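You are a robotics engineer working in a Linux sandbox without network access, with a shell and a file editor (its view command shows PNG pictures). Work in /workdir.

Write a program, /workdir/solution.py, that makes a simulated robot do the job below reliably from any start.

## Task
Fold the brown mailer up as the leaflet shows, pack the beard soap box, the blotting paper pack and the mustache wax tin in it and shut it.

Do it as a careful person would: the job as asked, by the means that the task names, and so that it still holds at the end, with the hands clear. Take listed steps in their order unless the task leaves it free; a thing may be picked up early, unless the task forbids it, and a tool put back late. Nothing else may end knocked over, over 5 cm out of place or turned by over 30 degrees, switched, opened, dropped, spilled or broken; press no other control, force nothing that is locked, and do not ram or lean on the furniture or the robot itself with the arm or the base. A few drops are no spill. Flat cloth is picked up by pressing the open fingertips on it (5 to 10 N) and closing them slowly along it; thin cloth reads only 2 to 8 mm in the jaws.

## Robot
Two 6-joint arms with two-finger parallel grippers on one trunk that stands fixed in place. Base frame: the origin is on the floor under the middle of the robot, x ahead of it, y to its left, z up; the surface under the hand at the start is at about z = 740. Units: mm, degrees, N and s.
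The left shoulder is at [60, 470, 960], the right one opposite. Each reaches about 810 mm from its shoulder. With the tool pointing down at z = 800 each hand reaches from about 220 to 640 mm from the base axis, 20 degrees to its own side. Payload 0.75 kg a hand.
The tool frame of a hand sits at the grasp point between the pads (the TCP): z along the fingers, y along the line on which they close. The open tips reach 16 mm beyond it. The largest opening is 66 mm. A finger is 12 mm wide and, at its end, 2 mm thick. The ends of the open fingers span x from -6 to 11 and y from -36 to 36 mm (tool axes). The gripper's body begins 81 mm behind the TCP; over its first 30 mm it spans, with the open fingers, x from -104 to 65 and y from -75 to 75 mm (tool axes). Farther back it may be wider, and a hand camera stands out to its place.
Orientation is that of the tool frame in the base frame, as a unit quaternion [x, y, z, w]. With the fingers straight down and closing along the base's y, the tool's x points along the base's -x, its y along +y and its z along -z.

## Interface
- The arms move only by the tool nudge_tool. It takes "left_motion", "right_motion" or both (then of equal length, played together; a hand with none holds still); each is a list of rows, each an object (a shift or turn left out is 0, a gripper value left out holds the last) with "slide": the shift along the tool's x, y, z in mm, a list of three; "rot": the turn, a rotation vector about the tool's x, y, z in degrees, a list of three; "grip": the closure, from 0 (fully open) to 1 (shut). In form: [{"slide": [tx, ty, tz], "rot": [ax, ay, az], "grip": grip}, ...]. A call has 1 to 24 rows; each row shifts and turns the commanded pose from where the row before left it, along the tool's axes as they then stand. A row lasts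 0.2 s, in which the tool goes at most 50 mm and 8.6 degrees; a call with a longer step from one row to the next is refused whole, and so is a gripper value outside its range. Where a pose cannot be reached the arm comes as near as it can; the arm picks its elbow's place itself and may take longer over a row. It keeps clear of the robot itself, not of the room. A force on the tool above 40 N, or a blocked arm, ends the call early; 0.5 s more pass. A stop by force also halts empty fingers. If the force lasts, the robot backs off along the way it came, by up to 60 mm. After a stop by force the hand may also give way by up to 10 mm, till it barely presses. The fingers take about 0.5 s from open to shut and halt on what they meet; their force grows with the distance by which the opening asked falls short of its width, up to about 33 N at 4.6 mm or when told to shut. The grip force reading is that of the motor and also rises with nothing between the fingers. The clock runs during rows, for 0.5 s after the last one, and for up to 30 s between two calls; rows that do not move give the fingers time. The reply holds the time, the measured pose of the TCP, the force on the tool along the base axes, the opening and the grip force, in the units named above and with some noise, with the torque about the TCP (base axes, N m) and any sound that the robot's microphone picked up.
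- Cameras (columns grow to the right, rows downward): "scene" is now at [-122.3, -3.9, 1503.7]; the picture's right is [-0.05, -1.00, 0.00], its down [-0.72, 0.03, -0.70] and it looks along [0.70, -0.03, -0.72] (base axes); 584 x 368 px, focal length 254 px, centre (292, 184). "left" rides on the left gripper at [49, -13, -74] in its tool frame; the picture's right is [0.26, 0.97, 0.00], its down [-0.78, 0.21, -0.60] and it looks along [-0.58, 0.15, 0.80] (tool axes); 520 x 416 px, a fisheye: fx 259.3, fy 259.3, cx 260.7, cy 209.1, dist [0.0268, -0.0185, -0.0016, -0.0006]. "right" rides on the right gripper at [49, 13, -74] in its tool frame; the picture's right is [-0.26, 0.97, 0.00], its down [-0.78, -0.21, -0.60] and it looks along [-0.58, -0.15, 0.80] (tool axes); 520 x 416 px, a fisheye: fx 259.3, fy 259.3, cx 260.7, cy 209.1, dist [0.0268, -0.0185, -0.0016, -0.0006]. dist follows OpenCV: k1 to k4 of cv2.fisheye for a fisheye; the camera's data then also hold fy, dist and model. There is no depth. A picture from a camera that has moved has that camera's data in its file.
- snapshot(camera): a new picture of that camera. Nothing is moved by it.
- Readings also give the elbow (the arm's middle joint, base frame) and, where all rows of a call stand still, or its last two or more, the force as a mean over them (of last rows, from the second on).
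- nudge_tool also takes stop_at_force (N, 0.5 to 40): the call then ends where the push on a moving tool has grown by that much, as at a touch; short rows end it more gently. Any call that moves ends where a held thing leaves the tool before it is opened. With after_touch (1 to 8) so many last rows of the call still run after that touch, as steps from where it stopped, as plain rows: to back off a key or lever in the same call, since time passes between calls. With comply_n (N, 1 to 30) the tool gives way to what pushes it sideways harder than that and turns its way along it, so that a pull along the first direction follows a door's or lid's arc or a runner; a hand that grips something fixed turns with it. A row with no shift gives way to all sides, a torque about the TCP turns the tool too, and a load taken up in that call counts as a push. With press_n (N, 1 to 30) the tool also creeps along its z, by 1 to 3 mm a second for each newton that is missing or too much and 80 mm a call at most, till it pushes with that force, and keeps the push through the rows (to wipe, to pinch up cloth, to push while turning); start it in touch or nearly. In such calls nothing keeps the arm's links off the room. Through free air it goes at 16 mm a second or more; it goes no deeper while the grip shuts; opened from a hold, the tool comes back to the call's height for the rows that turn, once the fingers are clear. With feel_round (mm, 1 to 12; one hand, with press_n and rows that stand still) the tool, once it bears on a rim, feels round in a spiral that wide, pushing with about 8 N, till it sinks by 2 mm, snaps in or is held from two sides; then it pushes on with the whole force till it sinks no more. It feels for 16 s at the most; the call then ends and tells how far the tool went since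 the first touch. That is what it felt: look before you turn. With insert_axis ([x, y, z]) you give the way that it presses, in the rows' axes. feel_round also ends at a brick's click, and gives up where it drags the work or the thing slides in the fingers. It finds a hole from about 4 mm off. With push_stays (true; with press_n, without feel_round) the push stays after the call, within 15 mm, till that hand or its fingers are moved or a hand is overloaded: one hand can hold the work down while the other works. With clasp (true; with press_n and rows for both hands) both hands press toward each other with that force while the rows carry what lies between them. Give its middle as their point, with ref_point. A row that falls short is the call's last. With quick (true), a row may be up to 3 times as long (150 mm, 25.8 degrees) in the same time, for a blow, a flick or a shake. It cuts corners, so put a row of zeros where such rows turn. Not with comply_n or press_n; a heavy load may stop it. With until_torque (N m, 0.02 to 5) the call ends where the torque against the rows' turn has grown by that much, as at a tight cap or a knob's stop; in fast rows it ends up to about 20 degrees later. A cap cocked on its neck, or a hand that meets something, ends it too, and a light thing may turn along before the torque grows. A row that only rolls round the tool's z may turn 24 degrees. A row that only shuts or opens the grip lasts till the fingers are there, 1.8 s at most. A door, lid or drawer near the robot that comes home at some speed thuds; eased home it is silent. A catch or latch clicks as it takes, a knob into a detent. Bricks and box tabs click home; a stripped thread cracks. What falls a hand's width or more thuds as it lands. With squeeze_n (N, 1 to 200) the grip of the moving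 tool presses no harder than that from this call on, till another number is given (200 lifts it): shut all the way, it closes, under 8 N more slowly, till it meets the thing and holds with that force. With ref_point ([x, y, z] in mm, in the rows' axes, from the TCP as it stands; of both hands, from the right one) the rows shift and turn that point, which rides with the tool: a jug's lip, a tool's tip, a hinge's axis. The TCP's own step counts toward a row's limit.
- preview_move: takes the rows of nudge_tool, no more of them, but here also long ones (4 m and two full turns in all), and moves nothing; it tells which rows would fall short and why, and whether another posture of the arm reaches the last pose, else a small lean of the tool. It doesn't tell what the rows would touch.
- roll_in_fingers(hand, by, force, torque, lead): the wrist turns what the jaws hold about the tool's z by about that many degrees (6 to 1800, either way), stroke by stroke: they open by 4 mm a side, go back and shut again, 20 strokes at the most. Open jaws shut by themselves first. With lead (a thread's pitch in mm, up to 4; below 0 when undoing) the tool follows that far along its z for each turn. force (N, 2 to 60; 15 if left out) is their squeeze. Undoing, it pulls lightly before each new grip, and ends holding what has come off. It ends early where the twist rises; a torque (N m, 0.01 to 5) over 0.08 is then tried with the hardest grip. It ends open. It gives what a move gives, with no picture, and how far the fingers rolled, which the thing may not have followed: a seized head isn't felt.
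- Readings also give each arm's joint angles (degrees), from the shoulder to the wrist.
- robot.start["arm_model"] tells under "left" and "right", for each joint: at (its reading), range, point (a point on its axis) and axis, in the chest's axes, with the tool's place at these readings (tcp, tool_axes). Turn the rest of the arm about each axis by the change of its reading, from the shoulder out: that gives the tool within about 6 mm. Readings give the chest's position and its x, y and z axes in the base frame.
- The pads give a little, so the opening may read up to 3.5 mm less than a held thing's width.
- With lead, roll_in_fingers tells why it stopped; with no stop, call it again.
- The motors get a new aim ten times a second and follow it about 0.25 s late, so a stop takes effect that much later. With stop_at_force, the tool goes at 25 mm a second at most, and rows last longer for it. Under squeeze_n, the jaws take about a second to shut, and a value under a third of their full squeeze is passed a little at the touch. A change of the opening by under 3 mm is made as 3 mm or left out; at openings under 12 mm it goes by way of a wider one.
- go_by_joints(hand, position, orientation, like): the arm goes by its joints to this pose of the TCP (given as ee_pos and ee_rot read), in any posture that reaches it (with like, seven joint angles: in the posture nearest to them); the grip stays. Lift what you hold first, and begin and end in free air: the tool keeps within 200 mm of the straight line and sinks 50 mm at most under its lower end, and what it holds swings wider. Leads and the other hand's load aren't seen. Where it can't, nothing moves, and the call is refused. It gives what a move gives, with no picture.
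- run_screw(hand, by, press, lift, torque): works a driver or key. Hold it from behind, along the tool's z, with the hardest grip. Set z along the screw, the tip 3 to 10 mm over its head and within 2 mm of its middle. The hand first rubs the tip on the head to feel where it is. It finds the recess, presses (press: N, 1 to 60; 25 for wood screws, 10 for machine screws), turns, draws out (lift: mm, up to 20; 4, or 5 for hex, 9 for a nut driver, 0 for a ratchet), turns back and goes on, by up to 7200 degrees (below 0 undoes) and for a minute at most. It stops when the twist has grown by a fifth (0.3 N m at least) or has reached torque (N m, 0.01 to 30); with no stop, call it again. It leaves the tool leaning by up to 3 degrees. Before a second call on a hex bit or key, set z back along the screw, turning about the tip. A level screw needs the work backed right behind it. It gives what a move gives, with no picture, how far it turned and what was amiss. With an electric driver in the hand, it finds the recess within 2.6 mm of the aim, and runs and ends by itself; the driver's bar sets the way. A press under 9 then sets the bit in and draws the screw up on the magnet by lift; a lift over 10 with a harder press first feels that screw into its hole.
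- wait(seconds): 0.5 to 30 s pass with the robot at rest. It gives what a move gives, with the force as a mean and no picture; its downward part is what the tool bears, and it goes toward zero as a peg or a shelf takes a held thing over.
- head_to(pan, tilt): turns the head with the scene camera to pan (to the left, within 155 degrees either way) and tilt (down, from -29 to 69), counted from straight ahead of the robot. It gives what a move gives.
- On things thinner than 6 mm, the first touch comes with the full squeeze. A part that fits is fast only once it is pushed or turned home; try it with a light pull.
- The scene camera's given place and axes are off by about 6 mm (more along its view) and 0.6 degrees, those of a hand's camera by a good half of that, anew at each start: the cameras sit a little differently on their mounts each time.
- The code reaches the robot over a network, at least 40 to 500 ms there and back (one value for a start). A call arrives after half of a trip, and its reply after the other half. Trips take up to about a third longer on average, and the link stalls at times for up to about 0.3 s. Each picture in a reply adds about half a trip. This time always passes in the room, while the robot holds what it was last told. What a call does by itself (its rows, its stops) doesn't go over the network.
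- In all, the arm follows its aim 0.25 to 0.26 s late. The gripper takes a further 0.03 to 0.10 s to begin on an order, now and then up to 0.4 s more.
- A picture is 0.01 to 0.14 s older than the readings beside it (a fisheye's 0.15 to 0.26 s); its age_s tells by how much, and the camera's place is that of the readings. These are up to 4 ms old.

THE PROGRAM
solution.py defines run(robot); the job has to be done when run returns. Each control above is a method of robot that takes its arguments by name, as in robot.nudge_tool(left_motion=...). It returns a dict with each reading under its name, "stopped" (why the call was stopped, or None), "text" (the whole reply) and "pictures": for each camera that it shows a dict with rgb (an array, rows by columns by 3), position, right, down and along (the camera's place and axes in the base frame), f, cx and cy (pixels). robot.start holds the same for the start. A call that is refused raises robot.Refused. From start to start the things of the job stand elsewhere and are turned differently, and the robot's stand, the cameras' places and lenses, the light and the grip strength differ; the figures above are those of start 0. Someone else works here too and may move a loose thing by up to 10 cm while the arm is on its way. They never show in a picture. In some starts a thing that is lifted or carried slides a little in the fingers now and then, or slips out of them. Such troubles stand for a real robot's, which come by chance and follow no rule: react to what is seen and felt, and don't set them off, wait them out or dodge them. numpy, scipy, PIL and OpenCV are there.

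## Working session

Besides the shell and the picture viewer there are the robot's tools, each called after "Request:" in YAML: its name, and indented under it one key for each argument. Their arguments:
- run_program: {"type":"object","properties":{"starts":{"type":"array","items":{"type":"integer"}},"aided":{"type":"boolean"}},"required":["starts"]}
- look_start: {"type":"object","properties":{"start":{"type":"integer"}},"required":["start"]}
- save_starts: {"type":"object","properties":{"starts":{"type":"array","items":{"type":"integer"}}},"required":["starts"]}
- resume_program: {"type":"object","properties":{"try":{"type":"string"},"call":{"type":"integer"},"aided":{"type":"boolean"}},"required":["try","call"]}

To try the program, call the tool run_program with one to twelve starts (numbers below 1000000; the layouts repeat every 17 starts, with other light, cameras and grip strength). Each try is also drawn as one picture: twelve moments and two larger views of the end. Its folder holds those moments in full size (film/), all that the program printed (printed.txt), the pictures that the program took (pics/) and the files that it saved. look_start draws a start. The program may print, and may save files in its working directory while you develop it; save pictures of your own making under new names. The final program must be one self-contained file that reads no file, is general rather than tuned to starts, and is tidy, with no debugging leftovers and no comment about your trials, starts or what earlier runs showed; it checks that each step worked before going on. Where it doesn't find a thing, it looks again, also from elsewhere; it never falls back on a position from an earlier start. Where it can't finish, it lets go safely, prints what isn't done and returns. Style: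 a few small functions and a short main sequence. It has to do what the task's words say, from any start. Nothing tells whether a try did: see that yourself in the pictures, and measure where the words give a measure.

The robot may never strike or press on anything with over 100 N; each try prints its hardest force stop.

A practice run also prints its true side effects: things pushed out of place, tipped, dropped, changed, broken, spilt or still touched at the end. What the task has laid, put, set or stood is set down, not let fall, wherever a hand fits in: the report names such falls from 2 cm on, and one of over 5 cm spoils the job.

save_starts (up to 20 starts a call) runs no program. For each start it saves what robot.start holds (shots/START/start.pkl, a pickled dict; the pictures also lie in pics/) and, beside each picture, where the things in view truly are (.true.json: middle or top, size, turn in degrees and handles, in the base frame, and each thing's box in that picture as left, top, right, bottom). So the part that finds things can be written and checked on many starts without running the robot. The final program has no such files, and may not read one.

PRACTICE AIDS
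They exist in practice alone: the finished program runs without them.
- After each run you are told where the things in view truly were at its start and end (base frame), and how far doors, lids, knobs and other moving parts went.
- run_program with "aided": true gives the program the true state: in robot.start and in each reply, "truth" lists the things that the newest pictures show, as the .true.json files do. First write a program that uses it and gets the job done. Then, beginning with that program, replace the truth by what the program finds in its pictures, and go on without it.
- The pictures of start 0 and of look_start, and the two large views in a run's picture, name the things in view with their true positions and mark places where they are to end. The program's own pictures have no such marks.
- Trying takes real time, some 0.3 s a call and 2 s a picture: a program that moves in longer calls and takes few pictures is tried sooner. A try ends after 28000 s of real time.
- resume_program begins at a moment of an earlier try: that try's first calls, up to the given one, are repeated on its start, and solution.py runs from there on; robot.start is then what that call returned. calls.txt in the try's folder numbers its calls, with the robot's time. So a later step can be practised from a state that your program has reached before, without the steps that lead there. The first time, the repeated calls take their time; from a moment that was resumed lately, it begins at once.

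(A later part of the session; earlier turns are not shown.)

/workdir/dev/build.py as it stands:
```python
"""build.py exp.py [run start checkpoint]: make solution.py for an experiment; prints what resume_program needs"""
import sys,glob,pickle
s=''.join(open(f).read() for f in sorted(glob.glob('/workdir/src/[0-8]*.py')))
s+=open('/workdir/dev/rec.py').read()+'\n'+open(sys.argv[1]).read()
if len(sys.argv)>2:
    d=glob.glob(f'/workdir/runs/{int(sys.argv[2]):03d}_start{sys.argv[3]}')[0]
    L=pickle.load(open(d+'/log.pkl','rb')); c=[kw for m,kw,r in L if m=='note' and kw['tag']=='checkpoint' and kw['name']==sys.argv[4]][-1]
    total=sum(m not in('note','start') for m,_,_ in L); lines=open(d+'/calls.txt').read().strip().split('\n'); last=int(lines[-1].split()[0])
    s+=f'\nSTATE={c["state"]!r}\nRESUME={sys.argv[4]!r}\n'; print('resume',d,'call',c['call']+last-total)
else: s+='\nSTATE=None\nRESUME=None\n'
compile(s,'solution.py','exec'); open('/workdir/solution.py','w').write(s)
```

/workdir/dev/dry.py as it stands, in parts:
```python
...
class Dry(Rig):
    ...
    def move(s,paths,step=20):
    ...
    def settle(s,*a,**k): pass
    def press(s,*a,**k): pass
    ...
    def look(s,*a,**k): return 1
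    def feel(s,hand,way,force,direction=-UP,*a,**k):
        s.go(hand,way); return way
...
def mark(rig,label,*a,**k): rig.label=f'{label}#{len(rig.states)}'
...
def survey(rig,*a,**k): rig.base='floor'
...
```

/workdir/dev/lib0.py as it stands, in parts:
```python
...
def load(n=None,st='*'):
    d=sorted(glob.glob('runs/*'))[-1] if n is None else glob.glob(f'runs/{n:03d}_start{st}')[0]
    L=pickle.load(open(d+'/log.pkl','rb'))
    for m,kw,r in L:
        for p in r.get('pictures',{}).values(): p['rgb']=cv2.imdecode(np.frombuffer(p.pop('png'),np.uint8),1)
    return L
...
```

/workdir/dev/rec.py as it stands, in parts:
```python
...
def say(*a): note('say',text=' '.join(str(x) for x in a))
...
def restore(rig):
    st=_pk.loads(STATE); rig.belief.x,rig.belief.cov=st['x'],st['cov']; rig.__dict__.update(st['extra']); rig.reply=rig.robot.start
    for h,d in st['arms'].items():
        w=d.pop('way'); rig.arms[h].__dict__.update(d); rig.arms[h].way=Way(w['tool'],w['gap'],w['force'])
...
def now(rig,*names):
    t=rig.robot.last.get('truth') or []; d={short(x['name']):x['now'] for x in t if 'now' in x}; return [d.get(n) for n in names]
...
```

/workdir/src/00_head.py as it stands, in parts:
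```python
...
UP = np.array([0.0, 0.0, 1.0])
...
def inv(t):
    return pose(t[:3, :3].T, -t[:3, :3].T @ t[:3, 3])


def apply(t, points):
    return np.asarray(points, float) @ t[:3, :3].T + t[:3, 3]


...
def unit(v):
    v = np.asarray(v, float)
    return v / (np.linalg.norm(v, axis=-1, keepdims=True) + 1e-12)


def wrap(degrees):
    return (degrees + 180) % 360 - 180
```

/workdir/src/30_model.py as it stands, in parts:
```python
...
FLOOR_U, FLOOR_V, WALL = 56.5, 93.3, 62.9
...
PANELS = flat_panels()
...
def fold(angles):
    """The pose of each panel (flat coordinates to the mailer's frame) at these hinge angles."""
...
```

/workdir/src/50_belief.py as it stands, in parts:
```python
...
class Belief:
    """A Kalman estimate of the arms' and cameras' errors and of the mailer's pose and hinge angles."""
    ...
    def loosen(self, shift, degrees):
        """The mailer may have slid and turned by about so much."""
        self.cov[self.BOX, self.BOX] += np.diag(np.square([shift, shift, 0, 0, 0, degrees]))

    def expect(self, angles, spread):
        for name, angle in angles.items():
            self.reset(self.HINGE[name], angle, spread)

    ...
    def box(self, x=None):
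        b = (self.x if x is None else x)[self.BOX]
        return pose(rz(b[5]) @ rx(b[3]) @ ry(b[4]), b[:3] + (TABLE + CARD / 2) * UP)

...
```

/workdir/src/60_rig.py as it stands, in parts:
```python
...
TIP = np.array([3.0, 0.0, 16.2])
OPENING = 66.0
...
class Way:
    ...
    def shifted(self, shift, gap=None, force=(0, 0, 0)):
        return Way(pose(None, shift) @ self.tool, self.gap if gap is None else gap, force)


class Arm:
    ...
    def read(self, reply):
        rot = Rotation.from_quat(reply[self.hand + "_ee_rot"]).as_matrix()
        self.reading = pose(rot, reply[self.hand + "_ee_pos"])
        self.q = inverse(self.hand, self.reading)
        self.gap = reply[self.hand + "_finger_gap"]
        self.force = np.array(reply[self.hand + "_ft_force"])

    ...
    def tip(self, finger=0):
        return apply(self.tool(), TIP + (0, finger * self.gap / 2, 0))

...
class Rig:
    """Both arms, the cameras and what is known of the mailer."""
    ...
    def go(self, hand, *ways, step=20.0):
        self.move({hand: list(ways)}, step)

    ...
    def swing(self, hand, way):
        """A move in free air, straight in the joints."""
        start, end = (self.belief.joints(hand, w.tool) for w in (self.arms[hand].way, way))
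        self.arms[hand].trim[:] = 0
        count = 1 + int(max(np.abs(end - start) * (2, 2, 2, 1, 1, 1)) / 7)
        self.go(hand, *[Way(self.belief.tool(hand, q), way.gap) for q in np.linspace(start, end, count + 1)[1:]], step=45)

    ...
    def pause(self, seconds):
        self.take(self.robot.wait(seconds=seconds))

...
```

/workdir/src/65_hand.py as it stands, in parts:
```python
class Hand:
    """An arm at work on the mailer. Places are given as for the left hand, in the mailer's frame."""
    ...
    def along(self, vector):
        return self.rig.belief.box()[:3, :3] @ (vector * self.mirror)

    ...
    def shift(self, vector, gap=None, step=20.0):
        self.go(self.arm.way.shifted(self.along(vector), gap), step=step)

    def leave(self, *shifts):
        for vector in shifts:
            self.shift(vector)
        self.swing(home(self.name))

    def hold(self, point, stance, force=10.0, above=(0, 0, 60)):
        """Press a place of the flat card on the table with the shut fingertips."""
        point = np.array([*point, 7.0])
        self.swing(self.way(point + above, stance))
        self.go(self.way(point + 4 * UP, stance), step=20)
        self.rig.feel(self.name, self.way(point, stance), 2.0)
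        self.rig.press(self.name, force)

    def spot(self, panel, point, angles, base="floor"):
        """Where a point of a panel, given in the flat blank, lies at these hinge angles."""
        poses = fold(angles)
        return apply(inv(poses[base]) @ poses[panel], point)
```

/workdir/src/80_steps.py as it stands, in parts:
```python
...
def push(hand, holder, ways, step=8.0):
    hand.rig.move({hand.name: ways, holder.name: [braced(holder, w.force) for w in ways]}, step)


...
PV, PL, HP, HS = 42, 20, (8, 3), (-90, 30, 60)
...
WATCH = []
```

Request:
resume_program:
  try: "032_start15"
  call: 377
  aided: true

```text
start 15: the program ran to its end; ended at 784 s after 73 calls; force stops 0; side effects: worder box is still touched; worder box left inner is still touched; picture: runs/033_start15/film.png
truly, at the start (base frame, mm): brown mailer middle [318.0, -7.0, 741.0], turned -86.0 degrees; beard soap box middle [407.0, 363.0, 750.0], turned -117.0 degrees; brown mailer inside top [322.0, -7.0, 743.0], turned -86.0 degrees; blotting paper pack middle [553.0, 312.0, 749.0], turned 105.0 degrees; mustache wax tin middle [384.0, -289.0, 749.0], turned -163.0 degrees; brown mailer left inner wall middle [305.0, 186.0, 741.0], turned to 0.0 degrees (shut 90.0, open 0.0); brown mailer left wall top middle [307.0, 152.0, 741.0], turned to 0.0 degrees (shut 90.0, open 0.0); brown mailer right front ear middle [239.0, -128.0, 741.0], turned to -0.0 degrees (shut 90.0, open 0.0); brown mailer right outer wall middle [326.0, -132.0, 741.0], turned to -0.0 degrees (shut 90.0, open 0.0); brown mailer left back ear middle [397.0, 113.0, 741.0], turned to 0.0 degrees (shut 90.0, open 0.0); brown mailer front wall middle [230.0, -13.0, 741.0], turned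 to 0.0 degrees (shut 90.0, open 0.0); brown mailer left outer wall middle [309.0, 117.0, 741.0], turned to -0.0 degrees (shut 90.0, open 0.0); brown mailer right wall top middle [328.0, -167.0, 741.0], turned to 0.0 degrees (shut 90.0, open 0.0); brown mailer right inner wall middle [331.0, -201.0, 741.0], turned to 0.0 degrees (shut 90.0, open 0.0); brown mailer right back ear middle [412.0, -116.0, 741.0], turned to 0.0 degrees (shut 90.0, open 0.0); brown mailer left lid wing middle [485.0, 109.0, 741.0], turned to 0.0 degrees (shut 90.0, open 0.0)
truly, at the end (base frame, mm): brown mailer middle [363.0, -16.0, 741.0], turned -90.0 degrees; beard soap box middle [407.0, 363.0, 750.0], turned -117.0 degrees; brown mailer inside top [367.0, -16.0, 743.0], turned -90.0 degrees; blotting paper pack middle [553.0, 312.0, 749.0], turned 105.0 degrees; mustache wax tin middle [384.0, -289.0, 749.0], turned -163.0 degrees; brown mailer left inner wall middle [363.0, 79.0, 816.0], turned to 66.6 degrees (shut 90.0, open 0.0); brown mailer left wall top middle [363.0, 107.0, 801.0], turned to 28.7 degrees (shut 90.0, open 0.0); brown mailer front wall middle [297.0, -15.0, 771.0], turned to 71.2 degrees (shut 90.0, open 0.0); brown mailer right front ear middle [320.0, -104.0, 778.0], turned to 94.1 degrees (shut 90.0, open 0.0); brown mailer left front ear middle [321.0, 75.0, 778.0], turned to 89.5 degrees (shut 90.0, open 0.0); brown mailer right back ear middle [407.0, -103.0, 779.0], turned to 95.0 degrees (shut 90.0, open 0.0); brown mailer left outer wall middle [363.0, 93.0, 769.0], turned to 61.9 degrees (shut 90.0, open 0.0); brown mailer back wall middle [431.0, -16.0, 771.0], turned to 68.2 degrees (shut 90.0, open 0.0); brown mailer left back ear middle [408.0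, 75.0, 779.0], turned to 88.5 degrees (shut 90.0, open 0.0); brown mailer right outer wall middle [363.0, -141.0, 742.0], turned to 0.6 degrees (shut 90.0, open 0.0); brown mailer left lid wing middle [463.0, 89.0, 852.0], turned to 0.8 degrees (shut 90.0, open 0.0)
truly, parts that move: brown mailer left inner wall turns from 90 (shut) to 0 (open) degrees: 0 at the start, -1.6 to 111.7 on the way, 66.6 at the end; brown mailer left wall top turns from 90 (shut) to 0 (open) degrees: 0 at the start, 0 to 59.7 on the way, 28.7 at the end; brown mailer right front ear turns from 90 (shut) to 0 (open) degrees: -0 at the start, -0.7 to 162 on the way, 94.1 at the end; brown mailer right outer wall turns from 90 (shut) to 0 (open) degrees: -0 at the start, -0.1 to 2.4 on the way, 0.6 at the end; brown mailer left back ear turns from 90 (shut) to 0 (open) degrees: 0 at the start, -1.3 to 155 on the way, 88.5 at the end; brown mailer front wall turns from 90 (shut) to 0 (open) degrees: 0 at the start, 0 to 83.3 on the way, 71.2 at the end; brown mailer left outer wall turns from 90 (shut) to 0 (open) degrees: -0 at the start, -0 to 97 on the way, 61.9 at the end; brown mailer right wall top turns from 90 (shut) to 0 (open) degrees: 0 at the start, 0 to 1.5 on the way, 0.8 at the end
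```

```bash
cd /workdir; dev/ss
```

```text
/workdir/runs/033_start15
[0] shares 0.8
[1] [0.0, 0.0, -0.1] [ -9.1 223.6  -0.6] [-3.2 10.4  6.9] [-1.5 -6.8 13.9]
[1] 21 [0.6, 2.1, -1.6] [-13.6 195.   63. ] [ 0.6 -0.9 -2.3] [-1.6 -6.5 15. ]
[1] [0.6, 2.1, -1.6]
[1] [0.5, 2.1, -1.6] [ -8.  223.5  -0.5] [-2.2 10.1  8.6] [-0.1 -5.7 13. ]
[1] 45 [31.7, 33.1, 12.0] [-11.8 164.1  93.3] [-2.   3.7  0.5] [ 0.5 -3.8 14. ]
[1] [31.9, 33.5, 12.0]
[2] T pry left inner front 74 back 67 Louter 32 Ltop 34 Linner 12 LfrontE 96 LbackE 92 RfrontE 96 RbackE 95 | box 363 -18 741 0 0 bel [363.5 -14.8   0.6] F [-2  2  2] [ 1 -3 14]
[2] 55 0 [41.1, 32.0, 9.6, 95.7, 91.8, 73.6, 67.4] [-11.9 151.1 101.9] [-1.6  3.7 -0.3] [ 0.2  0.6 14.4]
[2] 65 0 [54.3, 28.9, 7.8, 95.7, 91.8, 73.6, 67.4] [-11.1 131.2 111.9] [-2.   3.6  0.2] [-0.3 -2.8 13.1]
[2] 75 0 [66.1, 28.2, 7.4, 95.7, 91.8, 73.6, 67.4] [-10.8 108.7 118. ] [-2.   3.8 -1. ] [ 0.7 -2.4 13.7]
[2] 85 0 [78.2, 27.3, 7.0, 95.7, 91.8, 73.6, 67.4] [-11.2  84.5 119.9] [-1.8  3.1 -0.3] [-0.4 -2.4 12.9]
[2] 92 0 [85.6, 26.7, 6.5, 95.7, 91.8, 73.6, 67.4] [-11.9  69.8 119.3] [-2.2  3.7 -0.8] [-0.7 -1.6 13. ]
[2] 92 35 [94.7, 30.7, 8.7, 106.2, 103.4, 73.6, 67.4] [-12.4  46.3 109.5] [-2.1  4.6  0.2] [-0.9 -2.2 14.2]
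[3] T raised left front 74 back 67 Louter 51 Ltop 16 LfrontE 96 LbackE 92 RfrontE 96 RbackE 95 | box 363 -17 741 0 0 bel [363.5 -14.8   0.6] F [0 0 1] [ 0  0 14]
[3] 50 20 [54.1, 20.3, 3.0, 96.0, 92.1, 73.6, 67.4] [ -7.8 151.5 101.5] 66.0 [-2.4  2.4  1.7] [ 0.3  0.8 13.5]
[3] 70 20 [72.1, 19.8, 2.7, 96.0, 92.1, 73.6, 67.4] [ -9.4 113.2 115.9] 66.0 [-2.7  2.  -0.3] [ 1.2  0.2 14.5]
[3] 92 20 [91.4, 21.5, 3.6, 96.0, 94.3, 73.6, 67.4] [ -9.3  70.  115.7] 66.0 [-1.7  2.5  0.1] [ 0.1 -0.1 13.9]
[3] 92 45 [94.0, 33.9, 10.3, 103.7, 102.2, 73.6, 67.4] [ -9.8  50.8 102.2] 66.0 [-1.6  2.5  2.5] [ 0.1 -0.9 14.6]
[3] 92 60 [94.6, 45.1, 12.9, 105.8, 105.7, 73.6, 67.4] [-10.2  43.5  90.5] 66.0 [-1.4  2.4  2.3] [-0.6 -2.6 13.5]
[3] 92 75 [93.9, 56.3, 15.8, 106.0, 107.3, 73.8, 67.4] [-10.5  39.7  79.2] 66.0 [-1.   2.2  2.4] [-1.  -1.8 14.6]
[3] 92 90 [95.0, 59.7, 25.6, 110.1, 110.7, 74.3, 67.4] [-10.2  36.5  67.3] 66.0 [-1.   2.3  3.1] [-0.2 -2.1 14.7]
[3] 92 105 [96.1, 54.2, 43.3, 117.4, 112.0, 74.1, 67.7] [-10.3  36.1  57.1] 54.5 [-1.2  3.2  4.2] [-0.9 -2.2 14.2]
[3] 92 120 [97.0, 38.7, 71.6, 116.3, 111.2, 73.1, 67.8] [-9.5 39.6 47.9] 51.1 [ 0.1  3.4 12.3] [ 0.  -1.4 12.1]
[3] 92 135 [97.0, 22.0, 93.7, 113.6, 108.0, 72.3, 67.7] [-9.4 44.4 45.7] 46.0 [-5.6  8.5 22. ] [-0.1 -1.3 12.4]
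[3] 92 150 [96.4, 19.2, 98.8, 110.8, 106.3, 72.0, 67.7] [-8.9 46.3 44.6] 44.4 [-7.2 11.6 30.6] [ 1.4 -1.  11.8]
[3] 92 165 [94.7, 17.6, 106.4, 104.1, 102.1, 71.2, 67.8] [-8.4 49.7 42. ] 41.4 [-8.  12.9 23.7] [-1.  -1.1 15.3]
[3] 92 180 [92.2, 21.5, 111.7, 95.8, 95.7, 70.7, 67.6] [-7.8 55.8 38.1] 36.8 [-6.4  8.9 19.6] [-1.3 -3.3 14.4]
[4] T rolled left front 71 back 68 Louter 92 Ltop 23 Linner 111 LfrontE 96 LbackE 96 RfrontE 96 RbackE 95 | box 363 -18 741 0 0 bel [363.5 -14.8   0.6] F [-6  9 20] [-1 -3 14]
[4] [91.4, 25.9, 108.4, 94.2, 94.2, 70.9, 67.9] [-7.6 56.5 37.9] 36.6 [-6.2  5.8 21.1] [ 0.1 -3.  14.2]
[4] [89.8, 27.1, 109.6, 90.3, 90.2, 71.1, 68.1] [-7.3 58.7 37.4] 35.4 [-7.5  7.1 22.7] [-0.1 -2.2 14.6]
[4] ERR ['main:1091', 'roll_side:1001', 'leave:742', 'shift:738', 'go:732', 'go:643', '_move:1038', 'move:634'] Unfinished('a move was stopped: stopped in row 4 (left hand): the held thing left the tool; the commanded pose is now the measured one')
```

```bash
cd /workdir; cat > dev/e15.py <<'E'
START=(368,-15,0); ANGLES={'back':25,'front':82}
def bear(hand,holder,way,angles):
    for a in angles:
        push(hand,holder,[way(a)],step=4)
        say(round(a),now(hand.rig,*WATCH),hand.tip()-apply(inv(hand.rig.belief.box())@hand.arm.way.tool,TIP),hand.arm.force,holder.arm.force)
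        if hand.arm.force[2]>24: break
    hand.rig.pause(6); say(now(hand.rig,*WATCH))
    return a
def front2(rig,left,right):
    def way(angle, pushing=1):
        frame = fold({"front": angle})["front"]
        edge = left.spot("front", (-119.4, PV, -1.4), {"front": angle})
        return left.way(edge + 10 * frame[:3,0], (-90,PL,100), OPENING, 1, pushing * 5.5 * frame[:3,2])
    WATCH[:]='front','left front ear','right front ear'
    a=bear(left,right,way,range(142,162,2)); mark(rig,'forced')
    push(left,right,[way(x,0) for x in np.linspace(a,76,6)[1:]],step=12); say(now(rig,*WATCH))
    left.leave((-15,10,60)); right.leave((0,20,110)); survey(rig); mark(rig,'front')
def back2(rig,left,right):
    def way(angle, pushing):
        angles = {"back": angle, "lid": 7 * pushing}
        stance = np.interp(angle, (40, 130), (95, 160)), np.interp(angle, (25, 50), (74, 80)), np.interp(angle, (25, 50), (104, 90))
        force = pushing * 1.2 * fold(angles)["lid"][:3, 2]
        return left.way(left.spot("tuck", (245, 60, -10), angles), stance, force=force)
    def down(angle,reach=105,pushing=1):
        stance=160,np.interp(reach,(170,245),(40,80)),np.interp(reach,(105,245),(70,90))
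        angles={'back':angle,'lid':np.interp(reach,(120,245),(0,7))}
        point=left.spot('back' if reach<119 else 'lid',(reach,np.interp(reach,(105,245),(30,60)),np.interp(reach,(170,245),(-3,-10))),angles)
        return left.way(point,stance,force=pushing*200/(reach-56.5)*fold(angles)['back'][:3,2])
    right.hold((-10, 147), (180, 38, 90), 20)
    WATCH[:] = "back", "lid", "right outer", "front",'left back ear'
    start = rig.belief.angles()["back"] - 6
    left.swing(way(start, 0).shifted(left.along((0, 100, 10))))
    left.go(way(start, 0))
    push(left,right,[way(a,1) for a in np.linspace(start,130,10)[1:]],step=10); mark(rig,'rod')
    for r in (220,195,170,145,125,105):
        push(left,right,[down(131,r)],step=6); say(r,now(rig,*WATCH),left.tip()-apply(inv(rig.belief.box())@left.arm.way.tool,TIP),left.arm.force,right.arm.force)
    a=bear(left,right,down,range(135,154,2)); mark(rig,'forced back','scene left right')
    push(left,right,[down(x,105,t) for x,t in((135,1),(125,.6),(115,.3),(105,0))],step=10); mark(rig,'half')
    left.shift((50,40,0)); left.leave((0,150,0)); right.leave((0,30,40)); survey(rig); mark(rig,'back')
def steps(rig,left,right): back2(rig,left,right)
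def main(robot):
    rig=Rig(robot); restore(rig); left,right=Hand(rig,'left'),Hand(rig,'right')
    front2(rig,left,right); back2(rig,left,right)
E
dev/dd dev/e15.py "[175,195,212,222,240,262]" "((90,10),)"
```

```text
 [0-185] l: reach 554 j2 66 roll 1..125 bend 50..80 twist -139..23 r: reach 412 j2 32 roll 1..80 bend 33..80 twist -42..25
     l:f-/Lwing 0@130, l:f-/lid 0@130, 
rod#186 [186-217] l: reach 505 j2 47 roll 51..122 bend 40..61 twist -86..-12 r: reach 351 j2 32 roll 80..80 bend 33..33 twist -42..-42
     l:tip+/lid 0@192, l:f+/lid 0@188, l:tip-/lid 0@194, l:f-/lid 2@198, l:f+/Lwing 0@189, l:tip+/back 0@205, l:f+/back 2@206, l:tip-/back 0@206, l:f-/back 3@207
forced back#218 [218-225] l: reach 520 j2 49 roll 48..52 bend 50..55 twist -13..-9 r: reach 351 j2 32 roll 80..80 bend 33..33 twist -42..-42
     l:tip+/back 0@218, l:f+/back 0@224, l:tip-/back 0@218, l:f-/back 0@224, l:tip-/lid 3@223, l:f-/lid 0@225, l:f+/lid 0@225, l:eye/lid 0@225, l:eye/Lwing 0@222, l:stalk/Lwing 1@225
half#226 [226-341] l: reach 537 j2 52 roll 0..48 bend 55..81 twist -30..26 r: reach 414 j2 30 roll 0..79 bend 33..81 twist -41..26
     l:tip+/back 3@226, l:f+/back 4@226, l:tip-/back 3@226, l:f-/back 4@226, l:f-/lid 4@226, l:eye/lid 4@226, l:eye/Lwing 0@226
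```

View /tmp/a.png

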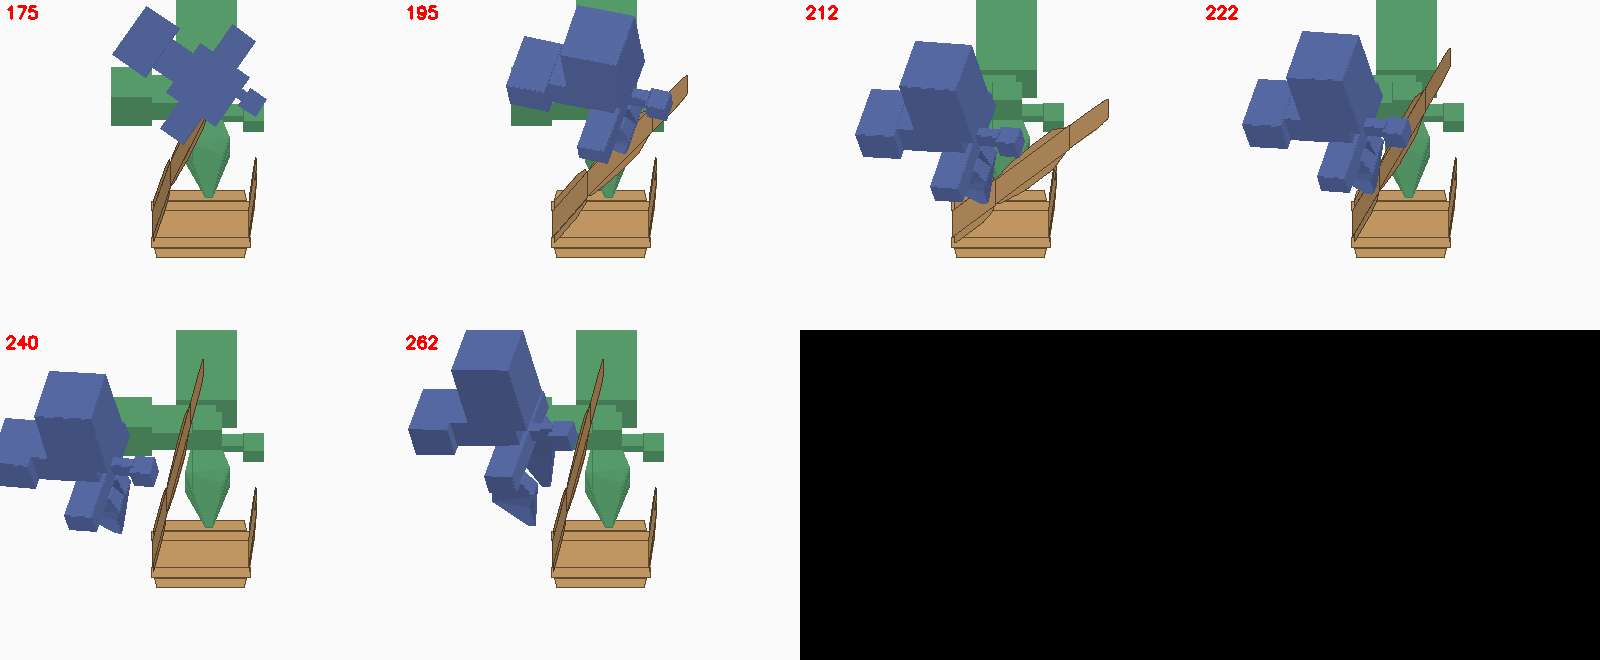

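```bash
cd /workdir; python3 - <<'E'
s=open('dev/e15.py').read()
a=s.index("    push(left,right,[down(x,105,t)"); b=s.index("def steps")
s=s[:a]+'''    push(left,right,[down(131,r,.3) for r in (105,145,195)]+[way(x,0) for x in np.linspace(125,76,5)],step=10); mark(rig,'half')
    left.leave((0,100,0)); right.leave((0,30,40)); survey(rig); mark(rig,'back')
'''+s[b:]
open('dev/e15.py','w').write(s)
E
dev/dd dev/e15.py; python3 - <<'E'
import pickle
L=pickle.load(open('/workdir/runs/031_start15/log.pkl','rb'))
print([(kw['name'],kw['call']) for m,kw,r in L if m=='note' and kw['tag']=='checkpoint'])
E
sed -i "s/c=\[kw for m,kw,r in L if m=='note' and kw\['tag'\]=='checkpoint' and kw\['name'\]==sys.argv\[4\]\]\[-1\]/c=[kw for m,kw,r in L if m=='note' and kw['tag']=='checkpoint' and kw['name']==sys.argv[4]][int(sys.argv[5]) if len(sys.argv)>5 else -1]/" dev/build.py; python3 dev/build.py dev/e15.py 31 15 over 0
```

```text
 [0-185] l: reach 554 j2 66 roll 1..125 bend 50..80 twist -139..23 r: reach 412 j2 32 roll 1..80 bend 33..80 twist -42..25
     l:f-/Lwing 0@130, l:f-/lid 0@130, 
rod#186 [186-217] l: reach 505 j2 47 roll 51..122 bend 40..61 twist -86..-12 r: reach 351 j2 32 roll 80..80 bend 33..33 twist -42..-42
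     l:tip+/lid 0@192, l:f+/lid 0@188, l:tip-/lid 0@194, l:f-/lid 2@198, l:f+/Lwing 0@189, l:tip+/back 0@205, l:f+/back 2@206, l:tip-/back 0@206, l:f-/back 3@207
forced back#218 [218-265] l: reach 505 j2 47 roll 51..120 bend 41..63 twist -98..-12 r: reach 351 j2 32 roll 80..80 bend 33..33 twist -42..-42
     l:tip+/back 0@218, l:f+/back 2@221, l:tip-/back 0@218, l:f-/back 3@220, l:f-/lid 2@229, l:tip+/lid 0@222, l:f+/lid 1@230, l:tip-/lid 0@222, l:f+/Lwing 1@237, 
half#266 [266-368] l: reach 469 j2 40 roll 0..99 bend 64..81 twist -102..26 r: reach 414 j2 30 roll 0..79 bend 33..81 twist -41..26
[('broken', 5), ('pry front', 49), ('over', 60), ('front', 67), ('over', 91), ('back', 98)]
resume /workdir/runs/031_start15 call 227
```

Request:
resume_program:
  try: "031_start15"
  call: 227
  aided: true

```text
start 15: the program ran to its end; ended at 478 s after 66 calls; force stops 0; side effects: none; picture: runs/034_start15/film.png
truly, at the start (base frame, mm): brown mailer middle [318.0, -7.0, 741.0], turned -86.0 degrees; beard soap box middle [407.0, 363.0, 750.0], turned -117.0 degrees; brown mailer inside top [322.0, -7.0, 743.0], turned -86.0 degrees; blotting paper pack middle [553.0, 312.0, 749.0], turned 105.0 degrees; mustache wax tin middle [384.0, -289.0, 749.0], turned -163.0 degrees; brown mailer left inner wall middle [305.0, 186.0, 741.0], turned to 0.0 degrees (shut 90.0, open 0.0); brown mailer left wall top middle [307.0, 152.0, 741.0], turned to 0.0 degrees (shut 90.0, open 0.0); brown mailer right front ear middle [239.0, -128.0, 741.0], turned to -0.0 degrees (shut 90.0, open 0.0); brown mailer right outer wall middle [326.0, -132.0, 741.0], turned to -0.0 degrees (shut 90.0, open 0.0); brown mailer left back ear middle [397.0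, 113.0, 741.0], turned to 0.0 degrees (shut 90.0, open 0.0); brown mailer front wall middle [230.0, -13.0, 741.0], turned to 0.0 degrees (shut 90.0, open 0.0); brown mailer left outer wall middle [309.0, 117.0, 741.0], turned to -0.0 degrees (shut 90.0, open 0.0); brown mailer right wall top middle [328.0, -167.0, 741.0], turned to 0.0 degrees (shut 90.0, open 0.0); brown mailer right inner wall middle [331.0, -201.0, 741.0], turned to 0.0 degrees (shut 90.0, open 0.0); brown mailer right back ear middle [412.0, -116.0, 741.0], turned to 0.0 degrees (shut 90.0, open 0.0); brown mailer left lid wing middle [485.0, 109.0, 741.0], turned to 0.0 degrees (shut 90.0, open 0.0)
truly, at the end (base frame, mm): brown mailer middle [363.0, -25.0, 742.0], turned -90.0 degrees; beard soap box middle [407.0, 363.0, 750.0], turned -117.0 degrees; brown mailer inside top [367.0, -25.0, 743.0], turned -90.0 degrees; blotting paper pack middle [553.0, 312.0, 749.0], turned 105.0 degrees; mustache wax tin middle [384.0, -289.0, 749.0], turned -163.0 degrees; brown mailer right lid wing middle [426.0, -131.0, 860.0], turned to -1.1 degrees (shut 90.0, open 0.0); brown mailer right inner wall middle [363.0, -219.0, 742.0], turned to -0.1 degrees (shut 90.0, open 0.0); brown mailer left lid wing middle [426.0, 80.0, 860.0], turned to 0.7 degrees (shut 90.0, open 0.0); brown mailer right wall top middle [363.0, -185.0, 742.0], turned to 1.2 degrees (shut 90.0, open 0.0); brown mailer left inner wall middle [364.0, 169.0, 742.0], turned to -0.0 degrees (shut 90.0, open 0.0); brown mailer right front ear middle [293.0, -134.0, 773.0], turned to -40.4 degrees (shut 90.0, open 0.0); brown mailer right back ear middle [427.0, -139.0, 771.0], turned to -14.5 degrees (shut 90.0, open 0.0); brown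 mailer tuck flap middle [429.0, -25.0, 942.0], turned to -0.8 degrees (shut 90.0, open 0.0); brown mailer right outer wall middle [363.0, -150.0, 741.0], turned to -0.0 degrees (shut 90.0, open 0.0); brown mailer left wall top middle [364.0, 135.0, 742.0], turned to 0.1 degrees (shut 90.0, open 0.0); brown mailer left front ear middle [293.0, 84.0, 773.0], turned to -40.4 degrees (shut 90.0, open 0.0)
truly, parts that move: brown mailer left inner wall turns from 90 (shut) to 0 (open) degrees: 0 at the start, 0 to 0 on the way, -0 at the end; brown mailer left wall top turns from 90 (shut) to 0 (open) degrees: 0 at the start, 0 to 0.4 on the way, 0.1 at the end; brown mailer right front ear turns from 90 (shut) to 0 (open) degrees: -0 at the start, -72.7 to 0.3 on the way, -40.4 at the end; brown mailer right outer wall turns from 90 (shut) to 0 (open) degrees: -0 at the start, -0.1 to 2.3 on the way, -0 at the end; brown mailer left back ear turns from 90 (shut) to 0 (open) degrees: 0 at the start, -31.4 to 0.1 on the way, -14.5 at the end; brown mailer front wall turns from 90 (shut) to 0 (open) degrees: 0 at the start, 0 to 159.4 on the way, 94.5 at the end; brown mailer left outer wall turns from 90 (shut) to 0 (open) degrees: -0 at the start, -0 to 1.4 on the way, 0.1 at the end; brown mailer right wall top turns from 90 (shut) to 0 (open) degrees: 0 at the start, 0 to 1.4 on the way, 1.2 at the end
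```

```bash
cd /workdir; dev/ss
```

```text
/workdir/runs/034_start15
[-1] 142 [140.9, -11.8, -11.8] [4.  1.7 0.9] [-5.6  4.1  7.6] [-0.6 -1.8 19. ]
[-1] 144 [142.5, -15.3, -15.3] [3.9 1.6 1.4] [-3.9  4.1  9.6] [ 1.1 -1.7 19.6]
[-1] 146 [143.8, -18.8, -18.8] [3.3 1.6 1.9] [-5.9  4.6 11.1] [ 1.8 -1.2 19.8]
[-1] 148 [145.2, -23.1, -23.1] [3.1 1.7 2.3] [-5.3  4.2 11. ] [-0.4 -2.4 18.4]
[-1] 150 [146.8, -27.6, -27.6] [3.1 1.5 2.8] [-5.7  4.9 12.1] [ 1.7 -0.1 20. ]
[-1] 152 [148.3, -30.9, -30.9] [2.9 1.3 3.4] [-8.2  7.8 13.7] [ 1.1  0.  19.1]
[-1] 154 [150.7, -41.0, -41.0] [2.9 1.3 3.1] [-4.   5.6 13.3] [-1.  -1.8 19.1]
[-1] 156 [153.3, -51.5, -51.5] [3.4 1.3 3. ] [-2.9  4.4 11.5] [-1.  -2.6 20.2]
[-1] 158 [156.4, -61.7, -61.7] [3.6 1.3 2.2] [-3.6  3.2 10.2] [-0.6 -2.8 19.8]
[-1] 160 [158.5, -69.2, -69.2] [3.7 1.4 1.9] [-3.8  4.4 11.5] [-0.2 -1.9 20.4]
[-1] [159.3, -72.7, -72.7]
[0] T forced front 159 back 26 LfrontE -73 RfrontE -73 | box 372 -14 741 -2 0 bel [366.8 -10.5   0.6] F [-3  4 10] [ 0 -2 19]
[0] [95.1, -40.5, -40.5]
[1] JUMPED
[1] shares 0.66
[2] T front LfrontE -40 RfrontE -40 | box 368 -20 742 -1 0 bel [368.1 -19.2  -0.9] F [ 2 -2  0] [2 2 0]
[3] T rod front 95 lid 6 LfrontE -40 RfrontE -40 | box 368 -20 744 -1 1 bel [368.1 -19.2  -0.9] F [1 0 2] [-4 -2 21]
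[3] 220 [None, 5.4, -0.1, 94.9, 0.1] [-1.8 -0.1  1.3] [ 0.   0.6 -0.7] [-3.5 -2.4 21.9]
[3] 195 [None, 5.3, -0.1, 94.9, 0.1] [-1.9  0.3 -2.2] [-0.8  2.7  1.2] [-3.9 -3.2 21.4]
[3] 170 [133.6, 5.3, -0.1, 94.9, None] [-3.2 -0.3 -2.3] [-1.   1.3  1.3] [-4.5 -2.8 20.5]
[3] 145 [134.8, 5.2, -0.1, 94.9, -0.4] [-4.9 -0.2 -1.9] [-1.8  2.2  1.4] [-4.8 -3.2 20.7]
[3] 125 [137.0, 4.1, -0.1, 94.9, -2.6] [-5.9 -2.1 -0.8] [-1.8  2.4  3.5] [-4.7 -1.8 20.8]
[3] 105 [138.9, 1.4, -0.1, 94.9, -5.5] [-6.4 -3.2  0.5] [-1.1  2.5  6.4] [-7.3 -5.4 22.4]
[3] 135 [139.5, 1.3, -0.1, 94.9, -6.8] [-5.2 -2.3  2.5] [ 6.9 -5.3  2.5] [-4.9 -1.3 19.5]
[3] 137 [139.5, 1.3, -0.1, 94.9, -6.9] [-4.2 -2.3  3.6] [ 5.2 -2.8  2.3] [-4.  -1.3 20.2]
[3] 139 [140.0, 1.3, -0.1, 94.9, -7.4] [-3.7 -2.2  4.5] [ 5.5 -5.9  4.4] [-3.5 -2.3 19.7]
[3] 141 [140.2, 1.3, -0.1, 94.9, -8.3] [-2.7 -2.1  5.5] [ 5.5 -3.9  3.3] [-4.6 -2.3 19.1]
[3] 143 [140.9, 1.3, -0.1, 94.9, -9.2] [-1.9 -2.1  6.1] [ 4.3 -3.5  5.1] [-4.6 -1.6 19.3]
[3] 145 [141.2, 1.3, -0.1, 94.9, -10.3] [-1.1 -2.1  7.2] [ 4.5 -3.6  5.6] [-3.9 -1.8 21. ]
[3] 147 [141.9, 1.3, -0.1, 94.9, -11.5] [-0.5 -2.2  8.1] [ 4.9 -3.   5.3] [-5.4 -1.6 20.5]
[3] 149 [143.8, 1.3, -0.1, 94.9, -14.2] [-0.4 -2.1  7.6] [ 1.6  0.3 13.5] [-3.8 -2.6 20.6]
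[3] 151 [145.1, 1.3, -0.1, 94.9, -18.3] [ 0.1 -2.1  7.8] [ 1.2  0.6 14.2] [-3.6 -2.2 21.5]
[3] 153 [146.4, 1.3, -0.1, 94.9, -21.7] [ 0.2 -2.2  8. ] [ 1.2  0.5 14.6] [-4.  -2.  21.5]
[3] [149.0, -0.3, -0.1, 94.6, -30.7]
[6] T forced back front 95 back 149 LbackE -31 RfrontE -40 RbackE -31 | box 367 -19 741 0 0 bel [368.1 -19.2  -0.9] F [ 2  0 12] [-4 -3 22]
[7] T half front 94 LbackE -14 RfrontE -40 RbackE -14 | box 366 -19 742 0 0 bel [368.1 -19.2  -0.9] F [-3  2  1] [-1  1 20]
[8] shares 0.28
[9] T back LfrontE -40 RfrontE -40 RbackE -14 | box 363 -25 742 0 0 bel [368.1 -19.2  -0.9] F [ 2 -1  0] [ 0  0 -2]
```

```bash
cd /workdir; cat > src/80_steps.py <<'E'


# ---------------------------------------------------------------- folding

BENCH = (362, 10)


def drag(rig, hands, centre):
    """Slide the mailer to a place and square it, a fingertip on each flat side wall."""
    for hand in hands:
        hand.hold((-10, 125), (180, 30, 90), 9)
    start, paths = rig.belief.box(), {hand.name: [] for hand in hands}
    for x in np.linspace(rig.belief.x[Belief.BOX], [*centre, 0, 0, 0, 0], 6)[1:]:
        rig.belief.x[Belief.BOX] = x
        for hand in hands:
            tip = apply(hand.arm.way.tool, TIP)
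            shift = apply(rig.belief.box() @ inv(start), tip) - tip
            paths[hand.name].append(hand.arm.way.shifted(shift, force=hand.arm.way.force + 4 * unit(shift) - 2 * UP))
    rig.move(paths, step=6)
    mark(rig, f'drag{centre[0]}')
    rig.belief.loosen(6, 2)
    rig.move({hand.name: [hand.arm.way.shifted(0 * UP), hand.arm.way.shifted(60 * UP)] for hand in hands})


def braced(holder, force):
    """The holding hand's waypoint, set against a push on the mailer."""
    return holder.arm.way.shifted(0 * UP, force=holder.arm.way.force[2] * UP - 0.55 * force * (1, 1, 0))


def push(hand, holder, ways, step=8.0):
    hand.rig.move({hand.name: ways, holder.name: [braced(holder, w.force) for w in ways]}, step)
    watch(hand, holder)


def force_home(hand, holder, way, limit=22.0):
    """Bear down until the fingertip is as deep as the waypoint, or presses with the limit."""
    want, normal = apply(way.tool, TIP), unit(way.force)
    for _ in range(12):
        push(hand, holder, [way], step=4)
        short = (want - hand.arm.tip()) @ normal
        if short < 0.7 or hand.arm.force[2] > limit:
            break
        way = way.shifted(-min(short, 2.0) * UP, force=way.force)
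    hand.rig.pause(6)
    watch(hand, holder)


def released(angle):
    """Where a crease comes to rest after it has been folded so far."""
    return 0.63 * angle - 7


def pry(hand, holder, panel, edge, inward, heading, shape, angles, force, base="floor"):
    """Lift a flat panel with one upright finger against its cut edge; shape(angle) gives the hinge angles.

    The first stroke holds by friction alone and leaves the edge a little up; the second gets under it."""
    rig, edge, inward = hand.rig, np.array([*edge, 0.0]), unit([*inward, 0])
    outward = np.degrees(np.arctan2(-inward[1], -inward[0]))

    def way(point, force=0.0):
        return hand.way(point, (heading, 6, outward), OPENING, finger, force * inward)

    def stage(angle, depth, force):
        point = hand.spot(panel, edge, shape(angle), base)
        return way(point + (level - min(depth, point[2] / 2)) * UP - (force == 0) * 6 * inward, force)

    def stroke(top, depth):
        hand.go(stage(0, 0, 0.1), stage(0, 0, 2), step=2)
        push(hand, holder, [stage(0, 0, force)])
        push(hand, holder, [stage(a, depth, force if a < 30 else 0.55 * force) for a in np.linspace(0, top, 9)[1:]], step=5)
        rig.pause(3)
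        watch(hand, holder)

    def find_table():
        hand.go(way(outside + 9 * UP))
        rig.feel(hand.name, way(outside + 4 * UP), 2.0)
        return hand.tip(finger)[2] + 0.4

    finger, outside = np.sign(wrap(heading - outward)), edge - 5 * inward
    hand.swing(way(outside + 60 * UP))
    hand.go(way(outside + 25 * UP))
    rig.belief.loosen(3, 1)
    rig.look(hand.name)
    level = find_table()
    stroke(angles[0], 0)
    push(hand, holder, [stage(t * angles[0], 0, 0) for t in (1, 0.6, 0.3)], step=10)
    level = find_table()
    stroke(angles[1], 10)
    mark(rig, 'pry ' + panel)


def break_back(rig, left, right):
    WATCH[:] = "back", "front"
    right.hold((88, 0), (180, 35, 90), 16)
    pry(left, right, "front", (-119.4, 25), (1, 0), -90, lambda a: {"back": a, "front": min(7, 0.4 * a)}, (23, 52), 8, "back")
    push(left, right, [left.arm.way.shifted(left.along(v)) for v in ((-20, 0, -10), (-65, 0, -50))], step=10)
    left.leave((-15, 0, 70))
    right.leave((0, 20, 90))
    rig.belief.expect({"back": 25}, 5)
    mark(rig, 'broken')


def fold_front(rig, left, right):
    def way(angle, pushing=1):
        frame = fold({"front": angle})["front"]
        edge = left.spot("front", (-119.4, 42, -1.4), {"front": angle})
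        normal, down = (frame[:3, 2], frame[:3, 0]) if angle > 90 else (np.array([1, 0, 0]), -UP)
        stance = -90, np.interp(angle, (45, 100), (6, 20)), np.interp(angle, (45, 75), (180, 100))
        return left.way(edge + 10 * down, stance, OPENING, 1, pushing * 4.5 * normal)

    WATCH[:] = "front", "back", "left front ear"
    right.hold((12, 3), (-90, 30, 60), 22, (0, 0, 110))
    survey(rig)
    pry(left, right, "front", (-119.4, 42), (1, 0), -90, lambda a: {"front": a}, (26, 45), 13)
    push(left, right, [way(a) for a in range(55, 146, 10)], step=10)
    force_home(left, right, way(153))
    push(left, right, [way(a, 0) for a in range(140, 75, -15)], step=12)
    left.leave((-15, 10, 60))
    right.leave((0, 20, 110))
    rig.belief.expect({"front": released(153)}, 4)
    rig.belief.loosen(4, 2)
    survey(rig)
    mark(rig, 'front')


def fold_back(rig, left, right):
    """Swing the lid over with a level finger under the tuck flap, then slide down it and press on the back wall."""
    def way(angle, reach=245, pushing=1):
        angles = {"back": angle, "lid": pushing * np.interp(reach, (120, 245), (0, 7))}
        lean = min(np.interp(angle, (25, 50), (74, 80)), np.interp(reach, (170, 245), (40, 80)))
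        toward = np.interp(angle, (25, 50), (14, 0)) + np.interp(reach, (105, 245), (70, 90))
        point = reach, np.interp(reach, (105, 245), (30, 60)), np.interp(reach, (170, 245), (-3.5, -10))
        force = pushing * 200 / (reach - FLOOR_U) * fold(angles)["lid"][:3, 2]
        return left.way(left.spot("lid", point, angles), (np.interp(angle, (40, 130), (95, 160)), lean, toward), force=force)

    WATCH[:] = "back", "lid", "front", "left back ear"
    right.hold((-10, 147), (180, 38, 90), 20)
    start = rig.belief.angles()["back"] - 6
    left.swing(way(start, pushing=0).shifted(left.along((0, 100, 10))))
    left.go(way(start, pushing=0))
    push(left, right, [way(a) for a in np.linspace(start, 130, 10)[1:]], step=10)
    push(left, right, [way(130, reach) for reach in (220, 195, 170, 140, 105)], step=6)
    force_home(left, right, way(151, 105))
    push(left, right, [way(131, reach, 0.3) for reach in (105, 145, 195)] + [way(a, pushing=0) for a in range(125, 75, -12)], step=10)
    left.leave((0, 100, 0))
    right.leave((0, 30, 40))
    rig.belief.expect({"back": released(150), "lid": 0}, 4)
    rig.belief.loosen(5, 3)
    survey(rig)
    mark(rig, 'back')


EAR_STANCE = {"front": ((200, 55, 90), (200, 55, 77)), "back": ((-20, 55, 90), (0, 55, 103))}


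def fold_ear(hand, holder, wall):
    """Push an ear round its hinge, low down, where the push hardly bends its wall."""
    ear, end = f"left {wall} ear", np.sign(PANELS[wall][1][0])

    def way(angle, pushing=1):
        angles = {wall: 87, ear: angle}
        point = hand.spot(ear, (75 * end, 131, -3 - 3 * abs(np.cos(np.radians(angle)))), angles)
        stance = [np.interp(angle, (60, 140), pair) for pair in zip(*EAR_STANCE[wall])]
        return hand.way(point, stance, force=pushing * 1.8 * fold(angles)[ear][:3, 2])

    WATCH[:] = f"{hand.name} {wall} ear", wall
    start = way(-10, 0).shifted(hand.along((40 * end, -10, 0)))
    hand.swing(start.shifted(hand.along((0, 80, 70))))
    hand.go(start)
    push(hand, holder, [way(a) for a in range(-10, 151, 16)], step=10)
    hand.rig.pause(5)
    watch(hand, holder)
    push(hand, holder, [way(a, 0) for a in range(135, 74, -15)], step=12)
    hand.shift((0, 90, 70))
    hand.rig.belief.expect({f"{hand.name} {wall} ear": 88}, 8)


def square(hand, holder, wall):
    """Push the front or back wall upright again: the ears' creases have drawn it open."""
    panel, point, stance = {"front": ("front", (-105, 76, -6), (200, 55, 100)), "back": ("lid", (182, 122, -6), (0, 55, 85))}[wall]
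    ways = [hand.way(hand.spot(panel, point, {wall: a}), stance) for a in (65, 85, 99)]
    WATCH[:] = "front", "back", "lid"
    hand.swing(ways[0].shifted(hand.along((0, 80, 70))))
    hand.go(ways[0])
    push(hand, holder, ways[1:], step=6)
    hand.rig.settle(hand.name, 2.0)
    watch(hand, holder)
    hand.go(ways[0])
    hand.shift((0, 80, 70))


def fold_ears(rig, hand, holder, last):
    holder.hold((-15, 20), (0, 25, 90), 14, (0, 20, 110))
    survey(rig)
    for wall in ("back", "front"):
        fold_ear(hand, holder, wall)
        if last:
            square(hand, holder, wall)
    hand.leave()
    if not last:
        holder.leave((0, 20, 110))
    survey(rig)
    mark(rig, 'ears ' + hand.name)


def side_shape(outer, curl):
    return {"left outer": outer, "left top": min(90, 0.7 * curl), "left inner": curl - min(90, 0.7 * curl)}


def roll_side(rig, hand, holder):
    """Raise a side wall, roll its inner wall over the ears with one finger and squeeze the tabs home against the other."""
    def prying(angle):
        return side_shape(np.interp(angle, (0, 28, 70), (0, 5, 35)), np.interp(angle, (0, 28, 70), (0, 28, 42)))

    def raising(outer):
        edge = hand.spot("left inner", (SU, 225.3, -1.4), side_shape(outer, 35))
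        return hand.way(edge - 12 * UP, (0, 6, 90), np.interp(outer, (40, 80), (OPENING, 25)), -1, (0, -2, 0))

    def rolling(outer, curl, pushing=1):
        angles = side_shape(outer, curl)
        point = hand.spot("left inner", (SU, np.interp(curl, (13, 70), (213, 208)), -2), angles)
        lean = np.interp(curl, (150, 180), (10, 0))
        gap = np.clip((FLOOR_V + 2 - point[1]) / np.cos(np.radians(lean)), 0, OPENING) if curl > 90 else OPENING
        force = np.interp(curl, (20, 40), (1.3, 3)) * fold(angles)["left inner"][:3, 2]
        force[1] = min(force[1], np.interp(curl, (60, 100), (0, -1.5)))
        return hand.way(point, (0, lean, 90), gap, 1, pushing * force)

    WATCH[:] = [f"{hand.name} {n}" for n in ("outer", "top", "inner", "front ear", "back ear")] + ["front", "back"]
    rig.press(holder.name, 20)
    pry(hand, holder, "left inner", (SU, 225.3), (0, -1), 0, prying, (28, 70), 10)
    rig.press(holder.name, 14)
    push(hand, holder, [raising(a) for a in (45, 58, 70, 80, 90)])
    rig.pause(3)
    push(hand, holder, [hand.arm.way.shifted(hand.along(v)) for v in ((0, 20, 10), (0, 90, 30), (0, 150, 30))], step=15)
    hand.go(rolling(45, 15, 0).shifted(hand.along((0, 20, 0))))
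    mark(rig, 'raised ' + hand.name)
    for outer, curl in [(a, 22) for a in (50, 70, 90)] + [(90, c) for c in range(45, 181, 15)]:
        push(hand, holder, [rolling(outer, curl)], step=8)
        if hand.arm.force[2] > 15:
            break
    mark(rig, 'rolled ' + hand.name)
    hand.shift((0, 0, 0), gap=3)
    rig.pause(2)
    watch(hand, holder)
    hand.shift((0, 0, 0), gap=30)
    rig.pause(2)
    watch(hand, holder)
    hand.leave((0, 0, 100))
    holder.leave((0, 20, 110))
    survey(rig)
    mark(rig, 'side ' + hand.name)


SU = -8
WATCH = []
E
cat >> dev/rec.py <<'E'
def watch(hand,holder):
    w=hand.arm.way; B=inv(hand.rig.belief.box()); want=apply(B@w.tool,TIP)*hand.mirror
    say(*['-' if a is None else f'{a:.0f}' for a in now(hand.rig,*WATCH)],'| want',want.round().astype(int),'off',hand.tip()-want,'gap',round(hand.arm.gap),'F',(hand.arm.force*hand.mirror).round().astype(int),holder.arm.force.round().astype(int))
E
cat >> dev/dry.py <<'E'
def watch(*a): pass
E
cat > dev/e16.py <<'E'
START=(363,-20,0); ANGLES={'back':88,'front':94,'left front ear':-40,'right front ear':-40,'left back ear':-14,'right back ear':-14}
def steps(rig,left,right):
    fold_ears(rig,right,left,False); fold_ears(rig,left,right,True); roll_side(rig,left,right)
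def main(robot):
    rig=Rig(robot); restore(rig); left,right=Hand(rig,'left'),Hand(rig,'right')
    rig.belief.expect(ANGLES,1); rig.belief.x[48:50]=363,-23; rig.belief.loosen(3,1); survey(rig)
    steps(rig,left,right)
E
dev/dd dev/e16.py | sed 's/[lr]:\(tip\|f\)[+-]\/[LR]\(front ear\|back ear\|inner\|top\|outer\) [0-9]*@[0-9]*,\? \?//g'
```

```text
 [0-376] l: reach 474 j2 43 roll 0..29 bend 32..81 twist -149..26 r: reach 445 j2 47 roll 0..124 bend 38..81 twist -63..120
     
ears right#377 [377-842] l: reach 471 j2 48 roll -0..140 bend 34..81 twist -64..163 r: reach 443 j2 38 roll 0..34 bend 29..80 twist -158..22
     l:tip+/Lwing 0@580, l:f+/Lwing 0@581, l:tip-/Lwing 0@581, l:f-/Lwing 0@582, r:eye/lid 0@591, r:eye/Rwing 0@591, r:wrist/tuck 4@592, l:tip+/front 0@767, l:tip-/front 0@767, l:f-/front 0@769, l:f+/front 0@769, r:f+/front 2@774, r:f-/front 2@774
ears left#843 [843-949] l: reach 457 j2 30 roll 0..7 bend 37..80 twist -143..22 r: reach 443 j2 38 roll 34..34 bend 29..29 twist -158..-158
     
pry left inner#950 [950-992] l: reach 526 j2 38 roll 4..11 bend 45..67 twist -149..-126 r: reach 443 j2 38 roll 34..34 bend 29..29 twist -158..-158
     l:tip+/other+25 -8@963, l:f+/other+25 -8@963, r:rail/other+25 -8@963, 
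raised left#993 [993-1030] l: reach 496 j2 42 roll -0..11 bend 45..56 twist -148..-126 r: reach 443 j2 38 roll 34..34 bend 29..29 twist -158..-158
     l:f+/other+25 -6@1019, r:rail/other+25 -19@1030, l:rail/other+25 -19@1030, 
rolled left#1031 [1031-1153] l: reach 509 j2 42 roll -0..-0 bend 56..81 twist -126..26 r: reach 442 j2 37 roll 0..33 bend 30..81 twist -157..26
     l:rail/other+25 -19@1033, r:rail/other+25 -19@1033
```

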